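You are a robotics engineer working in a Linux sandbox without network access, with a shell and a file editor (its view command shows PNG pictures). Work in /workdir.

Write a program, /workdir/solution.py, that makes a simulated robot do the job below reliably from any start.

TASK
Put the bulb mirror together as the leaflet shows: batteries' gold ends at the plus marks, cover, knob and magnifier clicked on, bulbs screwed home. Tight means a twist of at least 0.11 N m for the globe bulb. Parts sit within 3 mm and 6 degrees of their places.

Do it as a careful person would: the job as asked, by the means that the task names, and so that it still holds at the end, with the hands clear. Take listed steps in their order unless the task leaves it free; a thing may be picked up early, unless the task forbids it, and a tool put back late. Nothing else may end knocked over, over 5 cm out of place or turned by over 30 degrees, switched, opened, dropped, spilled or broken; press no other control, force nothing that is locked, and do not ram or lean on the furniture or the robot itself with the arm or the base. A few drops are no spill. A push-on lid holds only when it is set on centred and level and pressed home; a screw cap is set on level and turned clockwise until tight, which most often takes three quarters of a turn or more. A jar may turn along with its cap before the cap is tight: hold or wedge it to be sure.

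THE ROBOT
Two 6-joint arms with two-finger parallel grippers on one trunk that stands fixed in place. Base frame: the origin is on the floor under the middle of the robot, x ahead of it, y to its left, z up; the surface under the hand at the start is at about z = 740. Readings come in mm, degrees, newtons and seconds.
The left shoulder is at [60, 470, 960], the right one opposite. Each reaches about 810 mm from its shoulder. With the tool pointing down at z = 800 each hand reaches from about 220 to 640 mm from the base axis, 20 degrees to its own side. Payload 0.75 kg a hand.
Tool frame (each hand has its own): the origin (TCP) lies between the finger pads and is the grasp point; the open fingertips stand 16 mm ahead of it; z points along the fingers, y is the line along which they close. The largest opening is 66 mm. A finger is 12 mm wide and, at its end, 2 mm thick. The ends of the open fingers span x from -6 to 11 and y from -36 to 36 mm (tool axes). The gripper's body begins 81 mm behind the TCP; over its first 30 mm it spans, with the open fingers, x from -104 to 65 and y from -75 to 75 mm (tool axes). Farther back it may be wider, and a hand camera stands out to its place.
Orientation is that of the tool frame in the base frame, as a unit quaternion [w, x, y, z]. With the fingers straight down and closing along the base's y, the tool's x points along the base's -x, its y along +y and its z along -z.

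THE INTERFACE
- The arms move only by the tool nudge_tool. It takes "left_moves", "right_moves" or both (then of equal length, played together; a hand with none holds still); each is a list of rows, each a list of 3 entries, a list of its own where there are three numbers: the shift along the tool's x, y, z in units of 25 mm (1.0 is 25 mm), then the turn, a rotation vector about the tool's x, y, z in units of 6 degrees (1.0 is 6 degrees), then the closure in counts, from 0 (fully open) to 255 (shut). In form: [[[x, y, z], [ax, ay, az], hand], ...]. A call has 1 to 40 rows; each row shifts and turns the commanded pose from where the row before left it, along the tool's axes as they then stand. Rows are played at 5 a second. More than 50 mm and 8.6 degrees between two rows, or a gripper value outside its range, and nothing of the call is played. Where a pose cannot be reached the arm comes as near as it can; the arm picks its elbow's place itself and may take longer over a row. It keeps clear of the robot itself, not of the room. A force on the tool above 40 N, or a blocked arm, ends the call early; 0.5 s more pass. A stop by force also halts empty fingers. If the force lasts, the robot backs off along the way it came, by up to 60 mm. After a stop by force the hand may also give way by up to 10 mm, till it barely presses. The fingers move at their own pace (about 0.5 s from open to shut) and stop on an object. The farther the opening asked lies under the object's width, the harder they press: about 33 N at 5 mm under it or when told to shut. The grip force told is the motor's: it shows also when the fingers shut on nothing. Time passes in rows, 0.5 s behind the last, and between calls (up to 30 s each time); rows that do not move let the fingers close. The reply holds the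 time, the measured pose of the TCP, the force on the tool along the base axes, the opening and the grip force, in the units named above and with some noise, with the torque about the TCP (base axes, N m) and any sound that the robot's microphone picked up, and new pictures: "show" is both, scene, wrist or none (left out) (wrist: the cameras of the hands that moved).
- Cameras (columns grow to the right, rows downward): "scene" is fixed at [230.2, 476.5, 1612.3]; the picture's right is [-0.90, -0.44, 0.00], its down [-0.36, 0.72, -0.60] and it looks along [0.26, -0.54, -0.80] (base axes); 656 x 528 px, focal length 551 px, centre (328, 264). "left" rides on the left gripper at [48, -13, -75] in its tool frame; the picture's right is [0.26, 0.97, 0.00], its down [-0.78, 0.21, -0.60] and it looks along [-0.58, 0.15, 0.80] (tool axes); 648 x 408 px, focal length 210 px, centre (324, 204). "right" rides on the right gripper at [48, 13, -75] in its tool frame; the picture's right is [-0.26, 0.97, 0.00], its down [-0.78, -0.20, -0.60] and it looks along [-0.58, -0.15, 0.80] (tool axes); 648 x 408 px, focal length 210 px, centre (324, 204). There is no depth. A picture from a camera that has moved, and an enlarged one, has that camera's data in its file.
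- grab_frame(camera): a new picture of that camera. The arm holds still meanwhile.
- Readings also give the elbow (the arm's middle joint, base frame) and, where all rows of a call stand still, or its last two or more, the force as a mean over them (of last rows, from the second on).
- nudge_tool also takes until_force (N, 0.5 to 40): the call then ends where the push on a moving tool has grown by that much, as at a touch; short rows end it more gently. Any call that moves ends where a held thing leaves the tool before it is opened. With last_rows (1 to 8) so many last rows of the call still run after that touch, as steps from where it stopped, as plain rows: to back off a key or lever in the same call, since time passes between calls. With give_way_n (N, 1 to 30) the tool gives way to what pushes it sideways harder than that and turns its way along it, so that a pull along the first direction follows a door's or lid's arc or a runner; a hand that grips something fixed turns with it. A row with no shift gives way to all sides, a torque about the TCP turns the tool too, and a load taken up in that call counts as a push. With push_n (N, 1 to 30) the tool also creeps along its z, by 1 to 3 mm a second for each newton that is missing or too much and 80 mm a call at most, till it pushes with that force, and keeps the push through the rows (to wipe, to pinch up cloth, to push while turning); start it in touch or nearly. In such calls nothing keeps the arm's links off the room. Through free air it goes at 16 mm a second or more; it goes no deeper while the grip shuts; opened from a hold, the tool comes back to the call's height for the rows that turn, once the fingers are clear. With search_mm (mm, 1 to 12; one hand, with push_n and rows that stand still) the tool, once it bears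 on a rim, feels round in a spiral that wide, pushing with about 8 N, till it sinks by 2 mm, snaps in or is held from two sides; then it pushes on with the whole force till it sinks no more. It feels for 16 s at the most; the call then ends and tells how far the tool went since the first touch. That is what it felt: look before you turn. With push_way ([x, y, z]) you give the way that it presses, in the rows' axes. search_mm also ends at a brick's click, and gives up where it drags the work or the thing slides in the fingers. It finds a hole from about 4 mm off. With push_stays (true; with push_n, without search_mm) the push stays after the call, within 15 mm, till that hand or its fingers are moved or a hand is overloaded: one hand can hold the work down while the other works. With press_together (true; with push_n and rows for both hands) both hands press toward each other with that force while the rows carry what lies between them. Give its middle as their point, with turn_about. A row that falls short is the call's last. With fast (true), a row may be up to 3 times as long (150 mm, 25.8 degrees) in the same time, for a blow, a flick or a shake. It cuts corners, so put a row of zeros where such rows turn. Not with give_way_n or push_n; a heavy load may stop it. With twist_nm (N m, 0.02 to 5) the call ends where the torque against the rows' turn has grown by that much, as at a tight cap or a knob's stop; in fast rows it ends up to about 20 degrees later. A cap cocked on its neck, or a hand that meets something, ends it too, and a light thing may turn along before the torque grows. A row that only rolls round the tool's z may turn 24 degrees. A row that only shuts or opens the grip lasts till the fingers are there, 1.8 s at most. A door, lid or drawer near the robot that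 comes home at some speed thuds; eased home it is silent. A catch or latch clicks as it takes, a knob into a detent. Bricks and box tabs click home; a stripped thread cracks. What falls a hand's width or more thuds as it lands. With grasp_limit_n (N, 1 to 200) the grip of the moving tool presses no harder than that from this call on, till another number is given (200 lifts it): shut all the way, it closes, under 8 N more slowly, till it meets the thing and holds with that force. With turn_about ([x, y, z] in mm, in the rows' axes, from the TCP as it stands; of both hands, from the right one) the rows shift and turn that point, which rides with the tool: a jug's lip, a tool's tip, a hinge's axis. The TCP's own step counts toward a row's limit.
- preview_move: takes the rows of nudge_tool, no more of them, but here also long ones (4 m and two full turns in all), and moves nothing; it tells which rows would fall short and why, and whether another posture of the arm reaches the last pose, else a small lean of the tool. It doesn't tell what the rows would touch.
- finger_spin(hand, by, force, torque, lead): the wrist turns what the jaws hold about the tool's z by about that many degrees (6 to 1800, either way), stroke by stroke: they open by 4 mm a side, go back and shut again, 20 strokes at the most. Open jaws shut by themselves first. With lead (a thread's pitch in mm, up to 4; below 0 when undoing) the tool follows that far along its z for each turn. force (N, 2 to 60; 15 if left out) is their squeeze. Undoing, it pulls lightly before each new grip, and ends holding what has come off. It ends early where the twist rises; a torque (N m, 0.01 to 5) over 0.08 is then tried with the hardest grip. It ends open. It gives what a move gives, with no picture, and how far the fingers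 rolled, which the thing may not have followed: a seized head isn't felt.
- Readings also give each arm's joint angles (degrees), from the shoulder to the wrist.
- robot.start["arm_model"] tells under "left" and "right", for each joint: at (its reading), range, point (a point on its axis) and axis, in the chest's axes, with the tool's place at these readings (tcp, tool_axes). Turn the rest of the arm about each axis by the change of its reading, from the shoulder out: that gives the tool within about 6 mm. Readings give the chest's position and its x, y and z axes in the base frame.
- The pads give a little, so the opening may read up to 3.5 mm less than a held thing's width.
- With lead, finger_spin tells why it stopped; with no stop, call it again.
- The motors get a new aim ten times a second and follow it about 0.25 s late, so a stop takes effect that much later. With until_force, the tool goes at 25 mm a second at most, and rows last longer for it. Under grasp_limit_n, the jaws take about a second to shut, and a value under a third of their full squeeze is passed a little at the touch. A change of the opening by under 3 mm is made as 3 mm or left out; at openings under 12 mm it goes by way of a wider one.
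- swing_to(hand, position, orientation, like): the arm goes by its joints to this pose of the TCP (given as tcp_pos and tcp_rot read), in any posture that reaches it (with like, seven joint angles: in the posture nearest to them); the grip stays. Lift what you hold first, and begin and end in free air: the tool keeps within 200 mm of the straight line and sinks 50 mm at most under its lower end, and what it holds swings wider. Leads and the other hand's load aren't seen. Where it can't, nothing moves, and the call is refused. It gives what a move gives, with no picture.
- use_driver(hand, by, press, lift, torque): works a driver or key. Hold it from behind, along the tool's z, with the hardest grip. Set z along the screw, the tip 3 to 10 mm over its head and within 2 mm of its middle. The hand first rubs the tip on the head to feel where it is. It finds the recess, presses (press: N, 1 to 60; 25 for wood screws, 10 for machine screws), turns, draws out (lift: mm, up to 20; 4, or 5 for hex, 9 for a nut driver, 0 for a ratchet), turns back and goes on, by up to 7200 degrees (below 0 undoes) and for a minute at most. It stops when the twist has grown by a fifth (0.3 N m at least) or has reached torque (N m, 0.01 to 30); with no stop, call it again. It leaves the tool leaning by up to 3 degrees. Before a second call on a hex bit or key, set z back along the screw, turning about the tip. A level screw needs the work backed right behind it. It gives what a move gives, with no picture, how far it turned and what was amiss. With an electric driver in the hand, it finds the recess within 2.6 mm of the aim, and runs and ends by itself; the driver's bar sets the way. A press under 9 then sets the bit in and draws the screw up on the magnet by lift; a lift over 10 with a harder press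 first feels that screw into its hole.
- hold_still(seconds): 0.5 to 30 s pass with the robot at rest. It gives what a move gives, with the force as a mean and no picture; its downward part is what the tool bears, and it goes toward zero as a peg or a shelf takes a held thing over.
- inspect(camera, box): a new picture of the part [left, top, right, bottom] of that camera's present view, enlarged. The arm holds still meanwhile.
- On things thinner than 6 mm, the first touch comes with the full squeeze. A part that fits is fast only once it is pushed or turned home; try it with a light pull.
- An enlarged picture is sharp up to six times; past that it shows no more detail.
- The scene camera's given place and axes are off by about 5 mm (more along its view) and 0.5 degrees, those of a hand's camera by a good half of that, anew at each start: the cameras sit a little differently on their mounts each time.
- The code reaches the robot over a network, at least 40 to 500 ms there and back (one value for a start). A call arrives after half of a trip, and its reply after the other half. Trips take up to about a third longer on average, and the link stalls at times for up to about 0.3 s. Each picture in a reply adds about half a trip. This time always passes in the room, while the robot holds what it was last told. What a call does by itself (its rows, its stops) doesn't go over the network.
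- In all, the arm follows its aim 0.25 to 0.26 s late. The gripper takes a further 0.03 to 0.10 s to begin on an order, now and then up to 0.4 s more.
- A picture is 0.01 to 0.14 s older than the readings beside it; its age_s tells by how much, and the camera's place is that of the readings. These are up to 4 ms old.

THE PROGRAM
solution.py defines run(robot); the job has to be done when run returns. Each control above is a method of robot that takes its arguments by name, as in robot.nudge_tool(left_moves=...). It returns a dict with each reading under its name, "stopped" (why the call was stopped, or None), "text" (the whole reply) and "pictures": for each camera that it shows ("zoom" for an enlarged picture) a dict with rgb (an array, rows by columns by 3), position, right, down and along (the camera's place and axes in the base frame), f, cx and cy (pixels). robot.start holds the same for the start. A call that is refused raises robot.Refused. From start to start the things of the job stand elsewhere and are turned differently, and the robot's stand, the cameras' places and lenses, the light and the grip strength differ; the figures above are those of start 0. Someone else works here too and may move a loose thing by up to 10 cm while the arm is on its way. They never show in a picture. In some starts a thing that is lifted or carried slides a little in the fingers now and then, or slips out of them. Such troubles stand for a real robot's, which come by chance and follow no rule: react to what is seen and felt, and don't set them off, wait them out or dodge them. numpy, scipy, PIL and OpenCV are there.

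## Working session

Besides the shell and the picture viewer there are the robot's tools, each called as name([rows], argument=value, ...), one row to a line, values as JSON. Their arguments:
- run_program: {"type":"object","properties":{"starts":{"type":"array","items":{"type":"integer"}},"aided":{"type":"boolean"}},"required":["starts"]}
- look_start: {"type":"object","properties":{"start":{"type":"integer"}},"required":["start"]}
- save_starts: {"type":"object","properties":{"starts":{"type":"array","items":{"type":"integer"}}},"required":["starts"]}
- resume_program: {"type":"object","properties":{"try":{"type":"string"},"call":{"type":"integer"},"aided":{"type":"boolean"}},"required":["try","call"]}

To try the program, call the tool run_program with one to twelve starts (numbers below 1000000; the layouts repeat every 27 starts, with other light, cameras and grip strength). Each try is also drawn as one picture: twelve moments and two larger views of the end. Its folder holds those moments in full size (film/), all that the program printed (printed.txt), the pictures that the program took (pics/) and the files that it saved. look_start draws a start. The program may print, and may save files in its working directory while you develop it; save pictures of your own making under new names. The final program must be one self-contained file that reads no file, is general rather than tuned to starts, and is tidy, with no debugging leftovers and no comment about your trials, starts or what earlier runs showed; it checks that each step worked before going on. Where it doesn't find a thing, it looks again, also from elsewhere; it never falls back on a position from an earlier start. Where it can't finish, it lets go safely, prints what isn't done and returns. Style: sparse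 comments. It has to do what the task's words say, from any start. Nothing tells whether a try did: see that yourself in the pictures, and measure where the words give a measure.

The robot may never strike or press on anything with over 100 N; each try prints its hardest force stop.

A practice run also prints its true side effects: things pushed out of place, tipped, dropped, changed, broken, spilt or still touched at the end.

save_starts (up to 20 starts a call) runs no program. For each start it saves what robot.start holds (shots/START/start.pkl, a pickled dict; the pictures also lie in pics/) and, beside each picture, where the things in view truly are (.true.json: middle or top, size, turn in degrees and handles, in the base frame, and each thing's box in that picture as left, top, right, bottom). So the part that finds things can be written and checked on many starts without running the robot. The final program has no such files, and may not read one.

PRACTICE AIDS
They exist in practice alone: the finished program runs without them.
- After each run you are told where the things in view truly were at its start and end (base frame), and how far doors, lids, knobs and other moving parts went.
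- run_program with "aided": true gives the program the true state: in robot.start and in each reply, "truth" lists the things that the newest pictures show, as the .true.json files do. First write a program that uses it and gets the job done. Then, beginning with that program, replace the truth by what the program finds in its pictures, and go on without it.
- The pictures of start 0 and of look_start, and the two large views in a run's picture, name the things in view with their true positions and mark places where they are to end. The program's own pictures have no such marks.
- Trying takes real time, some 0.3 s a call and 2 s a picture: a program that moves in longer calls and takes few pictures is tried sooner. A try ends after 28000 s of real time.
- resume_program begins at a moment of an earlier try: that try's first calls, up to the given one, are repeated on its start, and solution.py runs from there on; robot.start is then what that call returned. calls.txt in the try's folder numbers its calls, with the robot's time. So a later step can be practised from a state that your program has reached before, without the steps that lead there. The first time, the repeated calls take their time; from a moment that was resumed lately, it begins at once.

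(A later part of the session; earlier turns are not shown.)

```bash
cd /workdir && cat src/d_arm.py src/e_rig.py
```

```text
# ---------------------------------------------------------------- the arms

UPPER_ARM, FOREARM, HAND = 305.9, 300.0, 199.75
OPENING = 66.0
# How far joint zeros, the shoulder's seat and the tool's seat may be off their readings.
ARM_DOUBT = np.array([1.2, 0.6, 0.7, 3, 1.5, 1.2, 0.3, 0.3, 0.3, 4, 3, 1.5, 0.3, 0.3, 0.3, 0.6, 0.6, 0.8])
JOINT_PLAY = np.array([0.04, 0.04, 0.06, 0.1, 0.1, 0.1])
FRICTION = np.array([0.15, 1.15, 0.4, 0.15, 0.27, 0.25])
STIFFNESS = np.array([2.3, 4.0, 3.0, 2.3, 2.3, 0.8])
SAG = np.array([0, 1.5, -0.3, 0, 0.03, 0])


class Trouble(Exception):
    pass


def forward(q):
    """Tool pose and elbow, seen from the shoulder, for swivel, shoulder, elbow, twist, bend and roll."""
    swivel = about(EZ, q[..., 0])
    elbow = UPPER_ARM * (swivel @ about(EY, q[..., 1]))[..., 2]
    forearm = swivel @ about(EY, q[..., 1] + 90 - q[..., 2])
    turn = forearm @ about(EX, q[..., 3]) @ about(EY, q[..., 4] + 90) @ about(EZ, q[..., 5])
    return pose(turn, elbow + FOREARM * forearm[..., 0] + HAND * turn[..., 2]), elbow


def backward(frame):
    wrist = frame[..., :3, 3] - HAND * frame[..., :3, 2]
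    far = np.clip(norm(wrist, axis=-1), 50, UPPER_ARM + FOREARM - 0.1)
    swivel = heading(wrist)
    elbow = np.degrees(np.arccos((UPPER_ARM ** 2 + FOREARM ** 2 - far ** 2) / (2 * UPPER_ARM * FOREARM)))
    shoulder = angle(wrist, EZ) - np.degrees(np.arccos((UPPER_ARM ** 2 + far ** 2 - FOREARM ** 2) / (2 * UPPER_ARM * far)))
    turn = (about(EZ, swivel) @ about(EY, shoulder + 90 - elbow)).swapaxes(-1, -2) @ frame[..., :3, :3]
    twist, bend = np.degrees(np.arctan2(turn[..., 1, 2], -turn[..., 2, 2])), angle(turn[..., 2], EX)
    roll = heading(((about(EX, twist) @ about(EY, bend + 90)).swapaxes(-1, -2) @ turn)[..., 0])
    return np.stack([swivel, shoulder, elbow, twist, bend, roll], -1)


def leeway(q):
    """Degrees left before the first joint comes to the end of its useful range."""
    low, high = np.array([-110, -25, 50, -110, 14, -170]), np.array([110, 80, 163, 110, 122, 170])
    return np.minimum(q - low, high - q).min(-1)


def between(a, b, count):
    shares = np.arange(1, count + 1)[:, None] / count
    return pose(a[:3, :3] @ rot(shares * rotvec(inv(a) @ b)), a[:3, 3] + shares * (b - a)[:3, 3])


class Arm:
    """One arm. Poses are true ones in the base frame; joints are as the motors read them."""

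    def __init__(self, robot, side):
        self.robot, self.side, self.reading = robot, side, dict(robot.start)
        self.sign = sign = 1 if side == "left" else -1
        self.shoulder = np.add(robot.start["arm_model"][side]["point"][1], robot.start["chest position"]).round()
        self.given_mount = pose([[0.2562 * sign, -0.7757, -0.5768], [0.9666, 0.2053 * sign, 0.1531 * sign],
                                 [0, -0.5968, 0.8024]], (48.2, -12.75 * sign, -74.8))
        self.mount = self.given_mount
        self.bias = self.read("tcp_pos") - self.shoulder - self.reported(robot.start["pictures"][side])[:3, 3]
        self.errors = np.zeros(18)
        self.lead = np.array([-SAG, FRICTION - SAG, -FRICTION - SAG])
        self.closure = 0
        self.note(robot.start)
        self.aim, self.aim_known = self.q, False

    def read(self, name):
        return np.array(self.reading[f"{self.side}_{name}"], float)

    def reported(self, picture):
        return shift(-self.shoulder) @ View.given(picture) @ inv(self.given_mount)

    def note(self, reply):
        self.reading.update(reply)
        w, *xyz = self.read("tcp_rot")
        tool = pose(Rotation.from_quat([*xyz, w]).as_matrix(), self.read("tcp_pos") - self.bias - self.shoulder)

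        def misfit(q):
            frame, elbow = forward(q)
            return np.r_[step_of(inv(tool) @ frame) * [2, 2, 2, 1, 1, 1], elbow + self.shoulder - self.read("elbow")]

        q = backward(tool)
        for _ in range(2):
            q = q - np.linalg.lstsq(slopes_of(misfit, q), misfit(q), rcond=1e-3)[0]
        self.q, self.width = q, float(self.read("width"))

    def call(self, control, **arguments):
        reply = getattr(self.robot, control)(**arguments)
        self.note(reply)
        return reply

    def frame_at(self, q, errors=None):
        errors = self.errors if errors is None else errors
        return shift(self.shoulder) @ moved(errors[6:12]) @ forward(q + errors[:6])[0] @ moved(errors[12:])

    def joints_for(self, frame):
        seat = shift(self.shoulder) @ moved(self.errors[6:12])
        return backward(inv(seat) @ frame @ inv(moved(self.errors[12:]))) - self.errors[:6]

    @property
    def frame(self):
        return self.frame_at(self.q)

    def pointing(self, place, way, roll=0):
        """The tool pose at this place whose z points this way, with the wrist at this roll."""
        frame = pose(swing(EZ, way), place)
        return frame @ pose(about(EZ, roll - self.joints_for(frame)[..., 5]))

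    def command(self, aims, rest=0, **options):
        """Plays the motors' aims as rows. A stop ends it."""
        rows = []
        for aim in aims:
            for count in range(1, 60):
                frames = forward(np.linspace(self.aim, aim, count + 1))[0]
                steps = step_of(inv(frames[:-1]) @ frames[1:])
                if norm(steps[:, :3], axis=1).max() < 8.4 and norm(steps[:, 3:], axis=1).max() < 48:
                    break
            rows += [[(step[3:] / 25).tolist(), (step[:3] / 6).tolist(), self.closure] for step in steps]
            self.aim = aim
        rows += [[[0, 0, 0], [0, 0, 0], self.closure]] * rest
        show = options.pop("show", "none")
        while True:
            part, rows = rows[:40], rows[40:]
            reply = self.call("nudge_tool", **{self.side + "_moves": part}, show="none" if rows else show, **options)
            if reply["stopped"] or "out of reach" in reply["text"]:
                self.forget_aim()
            if reply["stopped"] or not rows:
                return reply

    def forget_aim(self):
        self.aim, self.aim_known = self.q, False

    def renew_aim(self):
        """In free air, makes the commanded pose a known one again."""
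        if not self.aim_known:
            frame = forward(self.q - SAG)[0]
            x, y, z, w = Rotation.from_matrix(frame[:3, :3]).as_quat()
            try:
                self.call("swing_to", hand=self.side, position=(frame[:3, 3] + self.shoulder).tolist(), orientation=[w, x, y, z])
            except self.robot.Refused:
                return
            self.aim, self.aim_known = backward(frame), True

    def follow(self, path, learn=True, **options):
        """Follows a path of joint angles, aiming ahead of each joint by what friction holds it back."""
        mark, way, aims, each = self.q, np.zeros(6, int), [], np.arange(6)
        for q in path:
            moves = abs(q - mark) > 0.09
            way, mark = np.where(moves, np.sign(q - mark), way).astype(int), np.where(moves, q, mark)
            aims.append(q + self.lead[way, each])
        reply = self.command(aims, **options)
        if learn and self.aim_known and not reply["stopped"]:
            self.lead[way, each] += abs(way) * np.clip(0.45 * (path[-1] - self.q), -0.3, 0.3)
            usual = np.outer([0, 1, -1], FRICTION) - SAG
            self.lead = np.clip(self.lead, usual - FRICTION - 0.25, usual + FRICTION + 0.25)
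        return reply

    def line(self, start, goal, pace):
        step = step_of(inv(start) @ goal)
        frames = between(start, goal, int(max(norm(step[3:]) / pace, norm(step[:3]) / 5)) + 1)
        if norm(step[3:]) > 6:
            frames = np.concatenate([frames[:-1], between([start, *frames][-2], goal, 4)[[1, 2, 3]]])
        return list(self.joints_for(frames))

    def go(self, goal, pace=20, **options):
        return self.follow(self.line(self.frame, goal, pace), **options)

    def travel(self, goal, height, **options):
        """Rises to the height, swings over and comes straight down on the goal."""
        if not self.aim_known:
            self.go(shift(0, 0, max(0, min(height - self.frame[2, 3], 40))) @ self.frame, learn=False)
            self.renew_aim()
        start = self.frame
        up, over = (shift(0, 0, max(0, height - frame[2, 3])) @ frame for frame in (start, goal))
        a, b = self.joints_for(up), self.joints_for(over)
        path = self.line(start, up, 30) if up[2, 3] > start[2, 3] + 1 else []
        count = int(max(abs(b - a).max() / 7, norm((over - up)[:3, 3]) / 36)) + 1
        path += list(np.linspace(a, b, count + 1)[1:])
        path += self.line(over, goal, 25) if over[2, 3] > goal[2, 3] + 1 else []
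        reply = self.follow(path, learn=False, **options)
        if reply["stopped"]:
            raise Trouble(f"the {self.side} arm was stopped on its way: {reply['stopped']}")
        return reply

    def settle(self, goal, point=(0, 0, 0), within=0.8, tries=6):
        """Brings a point of the tool to where the goal has it; the height matters less."""
        for _ in range(tries):
            miss = apply(self.frame, point) - apply(goal, point)
            if norm(miss * [1, 1, 0.4]) < within and norm(rotvec(inv(goal) @ self.frame)) < 1:
                return True
            self.go(goal)
        return False

    def bear(self, frame, point, force, **options):
        """Leans straight down with this force on what is under a point of the tool."""
        q = self.joints_for(frame)
        torque = -force * np.degrees(slopes_of(lambda x: apply(self.frame_at(x), point), q)[2]) / 1000
        return self.command([q - SAG + FRICTION * np.tanh(2 * torque) + torque / STIFFNESS], **options)

    def grip(self, opening, **options):
        self.closure = int(round(255 * (1 - np.clip(opening, 0, OPENING) / OPENING)))
        return self.command([], rest=1, **options)


# ---------------------------------------------------------------- cameras and their calibration

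def mount_by_fingers(arm, view):
    """The hand camera's true place, from where the fingers show in its picture."""
    points, ways = finger_edges(arm.width)
    tool = view.frame @ inv(arm.mount)
    dark = view.layer("dark")
    marks = [apply(inv(tool), beside(view, apply(tool, points), ways @ tool[:3, :3].T, mm)) for mm in (-1, 1, -2.7, 3)]
    start = search(view, list(zip(marks, (dark, 1 - dark) * 2, (1, 1, 0.5, 0.5))), tool, (0.1, 0.1, 0.1, 3, 3, 3))

    def edges(_, frame):
        yield apply(frame, points), ways @ frame[:3, :3].T, ("dark", None, BRIGHTER)

    fit = Fit([view], edges, start, (0.25, 0.25, 0.25, 4, 4, 4), (4, 3, 2))
    return inv(fit.pose) @ view.frame, fit.share


class Rig:
    """Both arms and the cameras. Every look at the mirror also teaches how far their readings are off."""

    LEFT, RIGHT, SCENE, MIRROR = slice(0, 18), slice(18, 36), slice(36, 42), slice(42, 45)

    def __init__(self, robot):
        self.robot = robot
        self.left, self.right = self.arms = Arm(robot, "left"), Arm(robot, "right")
        self.state = np.zeros(45)
        self.left.errors, self.right.errors = self.state[self.LEFT], self.state[self.RIGHT]
        self.spread = spread_of(np.r_[ARM_DOUBT, ARM_DOUBT, 0.5, 0.5, 0.5, 5, 5, 7, 50, 50, 20])
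        self.balance = {name: View(picture).table_colour() for name, picture in robot.start["pictures"].items()}
        self.overview = robot.start["pictures"]["scene"]

    def mirror_at(self, state):
        x, y, turn = state[self.MIRROR]
        return flat(x, y, MIRROR_TOP, turn)

    @property
    def mirror(self):
        return self.mirror_at(self.state)

    def expect_mirror(self, frame, doubt):
        self.state[self.MIRROR] = *frame[:2, 3], heading(frame[:, 0])
        self.spread[self.MIRROR], self.spread[:, self.MIRROR] = 0, 0
        self.spread[self.MIRROR, self.MIRROR] = spread_of([doubt, doubt, doubt / 2.5])

    def scene_view(self, picture):
        given = View.given(picture)
        view = View(picture, given @ moved(self.state[self.SCENE]), self.balance["scene"])
        view.frame_at, view.arm = lambda state: given @ moved(state[self.SCENE]), None
        for arm in self.arms:
            for piece in arm_pieces(arm):
                view.hide(piece)
        return view

    def hand_view(self, arm, picture, masked=True):
        q, part = backward(arm.reported(picture)), self.LEFT if arm is self.left else self.RIGHT
        view = View(picture, arm.frame_at(q) @ arm.mount, self.balance[arm.side])
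        view.frame_at, view.arm, view.tool = lambda state: arm.frame_at(q, state[part]) @ arm.mount, arm, arm.frame_at(q)
        for piece in fingers(arm.width) if masked else ():
            view.hide(apply(view.tool, piece))
        return view

    def look(self, arm, reply=None):
        reply = reply if reply and reply["pictures"] else arm.call("grab_frame", camera=arm.side)
        return self.hand_view(arm, reply["pictures"][arm.side])

    def zoom(self, arm, points, most=6):
        """An enlarged picture that holds these points, from a hand's camera or, with no arm, the scene's."""
        name = arm.side if arm else "scene"
        whole = View(self.robot.start["pictures"][name], arm.frame @ arm.mount if arm else None)
        pixels, size = whole.project(points), np.array([whole.width, whole.height])
        half = size / 2 * np.clip((np.ptp(pixels, axis=0) / size).max(), 1 / most, 1)
        middle = np.clip((pixels.min(0) + pixels.max(0)) / 2, half, size - half)
        window = [int(v) for v in np.r_[middle - half, middle + half].round()]
        picture = self.robot.inspect(camera=name, box=window)["pictures"]["zoom"]
        return self.hand_view(arm, picture) if arm else self.scene_view(picture)

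    def fit_mirror(self, view, least=0.8):
        """Fits the mirror in a view and learns from it. Gives its pose as this view has it, or None."""
        def misfit(state, seen):
            return step_of(inv(seen) @ inv(view.frame_at(state)) @ self.mirror_at(state))

        def foresee(state, seen):
            slopes = slopes_of(lambda x: misfit(x, seen), state)
            play = np.r_[JOINT_PLAY, np.zeros(12), JOINT_PLAY, np.zeros(21)]
            return slopes, slopes @ spread_of(play) @ slopes.T + spread_of([0.05, 0.05, 0.05, 0.2, 0.2, 0.2])

        slopes, noise = foresee(self.state, inv(view.frame) @ self.mirror)
        slack = 2 * (slopes @ self.spread @ slopes.T + noise) + spread_of([0.3, 0.3, 0.3, 1, 1, 1])
        fit = Fit([view], mirror_edges, self.mirror, slack)
        for _ in range(3):
            if fit.share < 0.87:
                start = search(view, mirror_probes(view), self.mirror, slack)
                fit = max(fit, Fit([view], mirror_edges, self.mirror, slack, start=start), key=lambda f: f.share)
        view.fit = fit
        if fit.share < least or fit.hits < 40:
            return None
        seen, state = inv(view.frame) @ fit.pose, self.state
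        for _ in range(3):
            slopes, noise = foresee(state, seen)
            gain = self.spread @ slopes.T @ inv(slopes @ self.spread @ slopes.T + noise + inv(fit.firmness))
            state = self.state + gain @ (slopes @ (state - self.state) - misfit(state, seen))
        self.state[:] = state
        self.spread -= gain @ slopes @ self.spread
        view.frame = view.frame_at(state)
        if view.arm:
            view.tool = view.frame @ inv(view.arm.mount)
        return view.frame @ seen

    def park(self, arm):
        """Takes the arm to where it hides least of the table from the scene camera."""
        view = View(self.overview)
        choices = []
        for x, y, z in [(x, y, z) for x in (200, 280) for y in (240, 330, 420, 510) for z in (940, 1020)]:
            goal = arm.pointing([x, arm.sign * y, z], -EZ)
            view.free[:] = 1
            for piece in arm_pieces(arm, arm.joints_for(goal)):
                view.hide(piece)
            if leeway(arm.joints_for(goal)) > 0:
                choices.append((view.sees(GROUND[WORKPLACE]).mean() + y * 1e-5, x, y, z))
        _, x, y, z = max(choices)
        goal = arm.pointing([x, arm.sign * y, z], -EZ)
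        if norm((goal - arm.frame)[:3, 3]) > 30:
            arm.travel(goal, 930)
            arm.renew_aim()

    def find_mirror(self):
        """Looks for the mirror anywhere on the table, from above and then from each hand."""
        for arm in self.arms:
            self.park(arm)
        for arm in (None, self.right, self.left):
            if arm:
                view = self.look(arm, arm.travel(arm.pointing([380, arm.sign * 120, 1030], -EZ), 1000, rest=2, show="wrist"))
            else:
                self.overview = self.robot.grab_frame(camera="scene")["pictures"]["scene"]
                view = self.scene_view(self.overview)
            self.expect_mirror(sweep(view, mirror_probes(view), MIRROR_TOP, range(0, 360, 10))[0][0], 12)
            found = self.fit_mirror(view if arm else self.zoom(None, apply(self.mirror, box((-175, 175), (-140, 140), (0,)))), 0.7)
            if arm:
                self.park(arm)
            if found is not None:
                return
        raise Trouble("the mirror was not found")

    def blank_view(self, arm):
        """What the hand's camera sees past its fingers, in the tool's frame."""
        view = View(self.robot.start["pictures"][arm.side], arm.mount)
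        for piece in fingers(OPENING):
            view.hide(piece, 6)
        return view

    def viewpoints(self, arm, marks, distance, roll=0, rolls=120):
        """Poses from which the hand's camera sees these points from about this far, with the fault of each."""
        count, middle, view = 800, marks.mean(0), self.blank_view(arm)
        outward = np.outer(CHANCE.uniform(0, 1.1, count) ** 2, unit((middle - arm.shoulder) * [1, 1, 0]))
        ways = unit(CHANCE.normal(0, 0.2, (count, 3)) * [1, 1, 0] + outward - EZ)
        turns = arm.pointing(middle, ways, roll + CHANCE.uniform(-rolls, rolls, count))[:, :3, :3]
        spots = view.eye + distance * unit(view.ray(CHANCE.uniform([240, 50], [410, 180], (count, 2))))
        frames = pose(turns, middle) @ shift(-spots)
        joints = arm.joints_for(frames)
        fault = 3 * (1 - view.sees(apply(inv(frames), marks)).mean(1)) + angle(ways, -EZ) / 100
        fault += angle((frames @ arm.mount)[:, :3, 3] - middle, EZ) / 60 + abs(joints - arm.q).max(1) / 600
        return frames, fault + 9 * (leeway(joints) < 3)

    def calibrate(self, arm):
        mounts, good = [], 0
        for roll, distance in [(0, 290), (60, 220), (130, 220), (0, 195), (-60, 220), (-130, 220), (-30, 250), (30, 250), (0, 270)]:
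            frames, fault = self.viewpoints(arm, apply(self.mirror, FRAME_EDGE[0][::4]), distance, roll, 20)
            places = frames[:, :3, 3] - self.mirror[:3, 3]
            fault += 9 * ((places[:, 0] > 10) | (places[:, 2] < 80))
            reply = arm.travel(frames[fault.argmin()], MIRROR_TOP + 90, rest=2, show="wrist")
            mount, share = mount_by_fingers(arm, self.hand_view(arm, reply["pictures"][arm.side], masked=False))
            if share > 0.6:
                mounts.append(step_of(inv(arm.given_mount) @ mount))
                arm.mount = arm.given_mount @ moved(np.median(mounts, axis=0))
            good += self.fit_mirror(self.look(arm, reply)) is not None
            if good == 6:
                break
        if good < 3 or not mounts:
            raise Trouble(f"the {arm.side} hand's camera could not be calibrated")


WORKPLACE = (abs(GROUND[..., 0] - 540) < 230) & (abs(GROUND[..., 1] + 100) < 540)


def arm_pieces(arm, q=None):
    """Convex pieces that together hold the arm."""
    q = arm.q if q is None else q
    tool, elbow = arm.frame_at(q), arm.shoulder + forward(q)[1]
    wrist, ball = apply(tool, -HAND * EZ), 55 * np.vstack([np.eye(3), -np.eye(3), box(*[(-0.6, 0.6)] * 3)])
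    return [np.vstack([arm.shoulder + 1.3 * ball, elbow + ball]), np.vstack([elbow + ball, wrist + ball]),
            apply(tool, box((-104, 70), (-75, 75), (-170, -70))), apply(tool, box((-20, 20), (-50, 50), (-70, 17)))]
```

```bash
cd /workdir && cat src/f_bench.py src/dev.py; cat tools/dv.py
```

```text
# ---------------------------------------------------------------- what lies where

FINE = CELL / 2


def disc(mm, cell=CELL):
    return cv2.getStructuringElement(cv2.MORPH_ELLIPSE, (2 * round(mm / cell) + 1,) * 2)


def fine_cells(points):
    return (points[..., :2] - GROUND[0, 0, :2]) / FINE + 0.5


class Relief:
    """The height of everything on the table, to keep the hands and their loads clear of it."""

    def __init__(self, solids, strange):
        slices = []
        for points in solids:
            levels = np.linspace(points[:, 2].min(), points[:, 2].max(), 7)
            slices += [(top, points[points[:, 2] >= low]) for low, top in zip(levels, levels[1:])]
        heights = np.full(2 * np.array(strange.shape), TABLE, "f4")
        for top, points in sorted(slices, key=lambda entry: entry[0]):
            cv2.fillConvexPoly(heights, cv2.convexHull((16 * fine_cells(points)[:, ::-1]).astype("i4")), top, shift=4)
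        self.close = np.maximum(heights, np.kron(strange, np.ones((2, 2), "f4")))
        self.close[-1], self.close[:, [0, -1]] = 2000, 2000
        self.near, self.wide = (cv2.dilate(self.close, disc(mm, FINE)) for mm in (5, 14))

    @staticmethod
    def under(heights, points):
        i, j = np.moveaxis(np.clip(fine_cells(points) + 0.5, 0, np.array(heights.shape) - 1).astype(int), -1, 0)
        return heights[i, j]

    def depths(self, frames, points, *maps):
        """How far the lowest of these points would be under each map's surface, at each pose."""
        placed = apply(frames.astype("f4"), points)
        return [(self.under(heights, placed) - placed[..., 2]).max(-1) for heights in maps]


class Part:
    def __init__(self, kind, frame, blur):
        self.kind, self.pose, self.blur = kind, frame, blur
        self.failures = 0

    @property
    def place(self):
        return self.pose[:3, 3]


class Seat:
    """Where a part belongs, in the mirror's frame."""

    def __init__(self, name, kind, place):
        self.name, self.kind, self.pose = name, kind, shift(place)
        self.filled = self.done = False


def leaflet_steps():
    def bulbs(side, sockets):
        return [Seat(f"{side} bulb {n + 1}", BULB, socket - BULB_TIP) for n, socket in enumerate(sockets)]

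    return [[Seat(f"battery {n + 1}", BATTERY, bay + 10 * EZ) for n, bay in enumerate(BAYS)],
            [Seat("cover", COVER, np.mean(BAYS, axis=0) + COVER.rest * EZ)],
            [Seat("knob", KNOB, KNOB_PEG + (KNOB.rest + 0.5) * EZ)],
            [Seat("magnifier", MAGNIFIER, MAGNIFIER_PEG + (MAGNIFIER.rest + 1) * EZ)],
            bulbs("left", LEFT_SOCKETS), bulbs("right", RIGHT_SOCKETS)]


class Bench:
    """What the pictures have shown of the table and the things on it."""

    def __init__(self, rig):
        self.rig, self.steps, self.loose = rig, leaflet_steps(), []
        self.seats = sum(self.steps, [])
        self.bare, self.teal, self.sharpness = np.zeros((3,) + GROUND.shape[:2], "f4")
        self.trays, self.edge, self.strange = [], GROUND[0, 0, 0], np.zeros(GROUND.shape[:2], "f4")

    def wanted(self, kind):
        return sum(seat.kind is kind and not seat.filled for seat in self.seats)

    def fitted_pieces(self, but=None):
        return [apply(self.rig.mirror @ seat.pose, points) for seat in self.seats
                if seat.filled and seat is not but for points, _ in seat.kind.pieces]

    def mirror_pieces(self, but=None):
        return [apply(self.rig.mirror, points) for points in MIRROR_PIECES] + self.fitted_pieces(but)

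    def on_mirror(self, points, margin=0):
        return (abs(apply(inv(self.rig.mirror), points)[..., :2]) < np.add([150, 118], margin)).all(-1)

    def floor_under(self, place):
        if self.on_mirror(place):
            return MIRROR_TOP
        return TABLE + 5 * any(cv2.pointPolygonTest(tray, tuple(place[:2]), False) > 0 for tray in self.trays)

    def relief(self, but=None, mirror=True):
        solids = [apply(part.pose, points) for part in self.loose if part is not but for points, _ in part.kind.pieces]
        for tray in self.trays:
            outer = np.column_stack([tray, np.full(4, TABLE + 10)])
            inner = outer + 5 * unit(outer.mean(0) - outer)
            solids += [outer - 5 * EZ] + [np.vstack([outer[[k - 1, k]], inner[[k - 1, k]]]) for k in range(4)]
        return Relief(solids + (self.mirror_pieces(but) if mirror else []), self.strange)

    @staticmethod
    def sharpness_in(view, points):
        """Pixels to the mm with which a view shows the ground at these points."""
        rays = view.eye - points
        far = norm(rays, axis=-1)
        return view.sees(points) * min(view.f, 300) / far * (rays[..., 2] / far) ** 1.5

    def map_ground(self, view):
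        """Notes where the table and the trays show. Whatever large thing hides them is strange, and taken as tall."""
        pixels = view.project(GROUND + 3 * EZ)
        sharpness = self.sharpness_in(view, GROUND + 3 * EZ)
        weight = sharpness ** 2 * (sharpness > 0.1)
        bare, teal = (view.read(view.layer(colour), pixels) for colour in ("ground", "tray"))
        self.bare = np.maximum(self.bare, np.maximum(bare * (weight > 0), self.on_mirror(GROUND, 10)))
        self.teal += weight * (2 * teal - bare)
        self.sharpness = np.maximum(self.sharpness, sharpness)

        teal = cv2.morphologyEx((self.teal > 0.01).astype("u1"), cv2.MORPH_OPEN, disc(5))
        shapes = cv2.findContours(cv2.morphologyEx(teal, cv2.MORPH_CLOSE, disc(10)), cv2.RETR_EXTERNAL, cv2.CHAIN_APPROX_NONE)[0]
        rectangles = [cv2.minAreaRect(GROUND[shape[:, 0, 1], shape[:, 0, 0], :2].astype("f4"))
                      for shape in shapes if cv2.contourArea(shape) * CELL ** 2 > 12000]
        self.trays = [cv2.boxPoints((middle, (a + 2, b + 2), turn)) for middle, (a, b), turn in rectangles]

        other = cv2.morphologyEx((self.bare < 0.6).astype("u1"), cv2.MORPH_OPEN, disc(40))
        table = cv2.morphologyEx(1 - other, cv2.MORPH_OPEN, disc(45))
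        self.edge = np.percentile(GROUND[table.argmax(0), 0, 0][table.any(0) & (abs(GROUND[0, :, 1]) < 450)], 30)
        other = cv2.dilate(other * (GROUND[..., 0] > self.edge + 25).astype("u1"), disc(25)) * (self.bare < 0.6).astype("u1")
        inward = CELL * cv2.distanceTransform(other, cv2.DIST_L2, 3)
        self.strange = (other * (TABLE + 92 + 2.6 * np.maximum(inward - 35, 0))).astype("f4")

    def observe(self, view, on_mirror=False):
        """Brings the map and the list of loose parts up to date from a view."""
        background = view.layer("ground")
        for points in self.fitted_pieces() if on_mirror else self.mirror_pieces():
            view.hide(points)
        if on_mirror:
            background = 1 - np.maximum.reduce([view.layer(colour) for colour in ("navy", "gold", "cream", "amber", "salmon")])
        else:
            self.map_ground(view)
        gone = [part for part in self.loose if part.place[2] < MIRROR_TOP + part.kind.rest - 9 or part.kind is BULB
                if agreement(view, [(0.6 * part.kind.hull, view.layer("ground"), 1)], part.pose) > 0.5]
        self.loose = [part for part in self.loose if part not in gone]
        earlier = list(self.loose)
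        for kind, frame, score in spot(view, [kind for kind in KINDS if self.wanted(kind)], self.floor_under, background):
            new = Part(kind, frame, 1 / (view.scale(frame[:3, 3]) * unit(view.eye - frame[:3, 3])[2] * score ** 2))
            old = min(earlier, key=lambda part: norm(part.place - new.place), default=None)
            apart = norm((old.place - new.place)[:2]) if old else np.inf
            if apart > 16 + 3 * max(new.blur, old.blur if old else 0):
                self.loose.append(new)
                continue
            earlier.remove(old)
            if new.blur < 1.3 * old.blur or (apart > 6 * new.blur and old.kind is kind):
                old.kind, old.pose, old.blur = kind, frame, new.blur
        self.loose.sort(key=lambda part: part.blur)
        self.loose = [part for n, part in enumerate(self.loose)
                      if sum(other.kind is part.kind for other in self.loose[:n]) <= self.wanted(part.kind)]


# ---- development harness (not part of the final program)
import pickle, time, traceback, sys
np.set_printoptions(precision=2, suppress=True, linewidth=220)
_LOG = open('log.txt', 'w')
def log(*a):
    print(f'[{DEV["n"]:4d} {DEV["t"]:6.1f}]', *a, file=_LOG); _LOG.flush()
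DEV = dict(n=0, t=0, rec=[], truth={}, views=[])
class Spy:
    def __init__(s, robot): s.r = robot; s.start = robot.start; s.Refused = robot.Refused; DEV['truth'] = robot.start.get('truth', [])
    def __getattr__(s, name):
        def f(**k):
            r = getattr(s.r, name)(**k); DEV['n'] += 1; DEV['t'] = r.get('time_s', DEV['t'])
            if r.get('truth') and r.get('pictures'): DEV['truth'] = r['truth']
            DEV['rec'].append((DEV['n'], name, k, {a: b for a, b in r.items() if a not in ('pictures', 'truth')}))
            extra = [l for l in r.get('text', '').split('\n') if not l.startswith(('left_', 'right_', 'time_s', 'chest', 'left joints', 'right joints', 'stops so far')) and name not in ('inspect', 'grab_frame')]
            if extra and any(extra): log('   text:', name, ' | '.join(extra)[:400])
            return r
        return f
def keep(tag, view, **more):
    DEV['views'].append(dict(tag=tag, n=DEV['n'], rgb=cv2.imencode('.png', view.raw)[1], frame=view.frame.copy(), f=view.f, centre=view.centre, balance=view.balance,
        free=cv2.imencode('.png', (view.free * 255).astype('u1'))[1], tool=getattr(view, 'tool', None), side=view.arm.side if getattr(view, 'arm', None) else 'scene',
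        width=view.arm.width if getattr(view, 'arm', None) else None, truth=DEV['truth'], **more))
def dump():
    pickle.dump(DEV, open('dev.pkl', 'wb'))
def _spy_fit(self, view, *a, _f=Rig.fit_mirror, **k):
    before = self.mirror.copy(); frame0 = view.frame.copy()
    out = _f(self, view, *a, **k)
    cam = step_of(inv(frame0 @ inv(view.fit.pose) @ before) @ frame0) if 0 else None
    tool = getattr(view, 'tool', view.frame)[:3, 3]
    log('fit_mirror', view.arm.side if view.arm else 'scene', 'share %.2f hits %d' % (view.fit.share, view.fit.hits), 'innov', step_of(inv(before) @ view.fit.pose),
        'resid', None if out is None else step_of(inv(self.mirror) @ out), 'M', self.state[42:])
    keep('mirror', view, mirror=self.mirror if out is None else out, fit=view.fit.pose, share=view.fit.share, frame0=frame0)
    return out
Rig.fit_mirror = _spy_fit
def truth(name): return [t for t in DEV['truth'] if name in t['name']]
def save_rig(rig, **more):
    return dict(state=rig.state.copy(), spread=rig.spread.copy(), balance=rig.balance, arms=[{k: v for k, v in a.__dict__.items() if k not in ('robot', 'reading', 'errors')} for a in rig.arms], **more)
def pin(rig):
    t = truth('mirror')[0]; H = np.eye(45)[42:]; z = np.r_[t['centre'][:2], t['yaw']] - rig.state[42:]; z[2] = wrap(z[2])
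    K = rig.spread @ H.T @ inv(H @ rig.spread @ H.T + np.eye(3) * .1); rig.state += K @ z; rig.spread -= K @ H @ rig.spread
def show_truth(*names):
    for n in names:
        for t in truth(n): log('   truth', t['name'], t['centre'], t['yaw'], t['tilt'], t['foot_top_z'], {k: v for k, v in t.items() if k not in ('name', 'centre', 'yaw', 'tilt', 'foot_top_z', 'size', 'box')})
def status(arm, ref, tag=''):
    log(tag, 'off', (arm.frame - ref)[:3, 3].round(1), 'rot', rotvec(arm.frame[:3, :3] @ ref[:3, :3].T).round(1), 'F', arm.read('wrist_force'), 'T', arm.read('wrist_torque'), 'w', arm.width, 'g', arm.read('finger_force'), 'e', arm.aim - arm.q)
    DEV.setdefault('status', []).append((tag, arm.side, arm.q.copy(), arm.aim.copy(), arm.read('wrist_force'), arm.read('wrist_torque')))
def load_rig(robot, blob):
    import base64
    d = pickle.loads(base64.b64decode(blob)); rig = Rig(robot); rig.state[:] = d['state']; rig.spread[:] = d['spread']
    for a, e in zip(rig.arms, d['arms']): a.mount = e['mount']
    return rig
import pickle,glob,sys,time
for f in sorted(glob.glob('/workdir/src/[a-w]_*.py')): exec(compile(open(f).read(),f,'exec'))
np.set_printoptions(precision=2,suppress=True,linewidth=200)
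def load(run):
    d=pickle.load(open(glob.glob(f'/workdir/runs/{run}/dev.pkl')[0],'rb')); return d
def mk(e):
    v=View(dict(rgb=cv2.imdecode(e['rgb'],1),f=e['f'],cx=e['centre'][0]+.5,cy=e['centre'][1]+.5),e['frame'],e['balance'])
    v.free=(cv2.imdecode(e['free'],0)/255).astype('f4'); v.tool=e['tool']; v.e=e; return v
def canvas(v,scale=1,dim=True):
    im=v.raw.copy()
    if dim: im[v.free==0]=im[v.free==0]//2+np.array([0,0,50],'u1')
    return cv2.resize(im,None,fx=scale,fy=scale,interpolation=cv2.INTER_CUBIC)
def dots(im,v,P,col=(255,0,255),scale=1,r=12):
    for u,s in zip(v.project(P),v.sees(P)):
        if s: cv2.circle(im,tuple((((u+.5)*scale-.5)*16).astype(int)),r,col,-1,16,4)
def draw(im,v,model,T,col=(255,0,255),scale=1):
    for P,W,st in model(v,T):
        if len(P): dots(im,v,P,col,scale)
    return im
def crop(im,v,p,mm,size=260,scale=1):
    u=(v.project(np.array(p,float))+.5)*scale; r=mm*v.f/max(v.depth(np.array(p,float)),20)*scale; k=size/(2*r)
    return cv2.warpAffine(im,np.array([[k,0,size/2-k*u[0]],[0,k,size/2-k*u[1]]]),(size,size),flags=cv2.INTER_CUBIC)
def label(im,t):
    im=np.ascontiguousarray(im); cv2.putText(im,str(t),(3,12),0,.42,(0,0,0),3); cv2.putText(im,str(t),(3,12),0,.42,(255,255,0),1); return im
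def sheet(ims,cols,out='/tmp/a.png',scale=1):
    h=max(i.shape[0] for i in ims); w=max(i.shape[1] for i in ims); M=np.zeros((h*((len(ims)+cols-1)//cols),w*cols,3),'u1')
    for k,i in enumerate(ims): M[k//cols*h:k//cols*h+i.shape[0],k%cols*w:k%cols*w+i.shape[1]]=i
    if scale!=1: M=cv2.resize(M,None,fx=scale,fy=scale,interpolation=cv2.INTER_AREA)
    cv2.imwrite(out,M[...,::-1])
STARTS16=(1,2,3,4,7,8,11,13,16,19,22,25)
def true_pose(t):
    c=np.array(t['centre'],float); n=t['name']
    if n=='battery': return 'battery',flat(*c,t['yaw'])
    if n=='battery cover': return 'cover',flat(*c,t['yaw'])@shift(0,0,3)
    if n=='dimmer knob': return 'knob',flat(*c,0)@shift(0,0,2)
    if n=='round magnifier': return 'magnifier',flat(*c,0)@shift(0,0,4)
    return None,None
NAME={'battery':BATTERY,'battery cover':COVER,'dimmer knob':KNOB,'round magnifier':MAGNIFIER,'globe bulb':BULB}
def centre_of(kind,T): return apply(T,{BULB:(0,0,-11.5),COVER:(0,0,-3),KNOB:(0,0,-2),MAGNIFIER:(0,0,-4)}.get(kind,(0,0,0)))
class FakeR:
    class Refused(Exception): pass
    def __init__(s,k): s.start=pickle.load(open(f'/workdir/shots/{k%27}/start.pkl','rb'))
def relief_pic(b,scale=1):
    r=b.relief(); im=cv2.applyColorMap((255*np.clip((r.close-735)/200,0,1)**.5).astype('u1'),cv2.COLORMAP_TURBO)[...,::-1].copy()
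    im[int((b.edge-200)/2.5)]=255
    return np.ascontiguousarray(im[::-1,::-1])
```

View /workdir/start0/pics/000_scene.png

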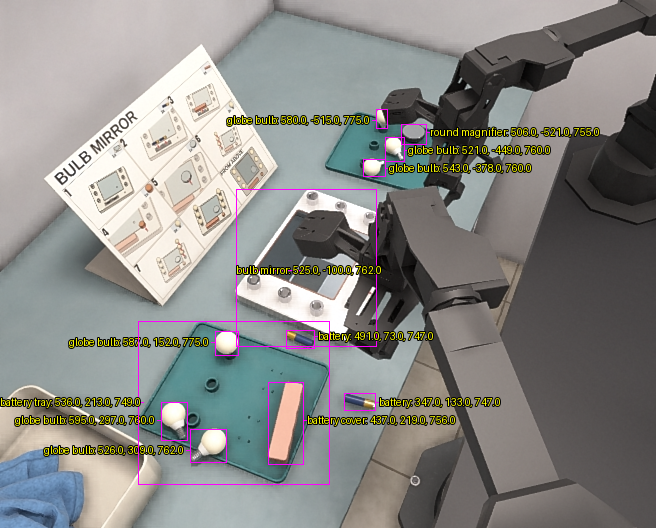

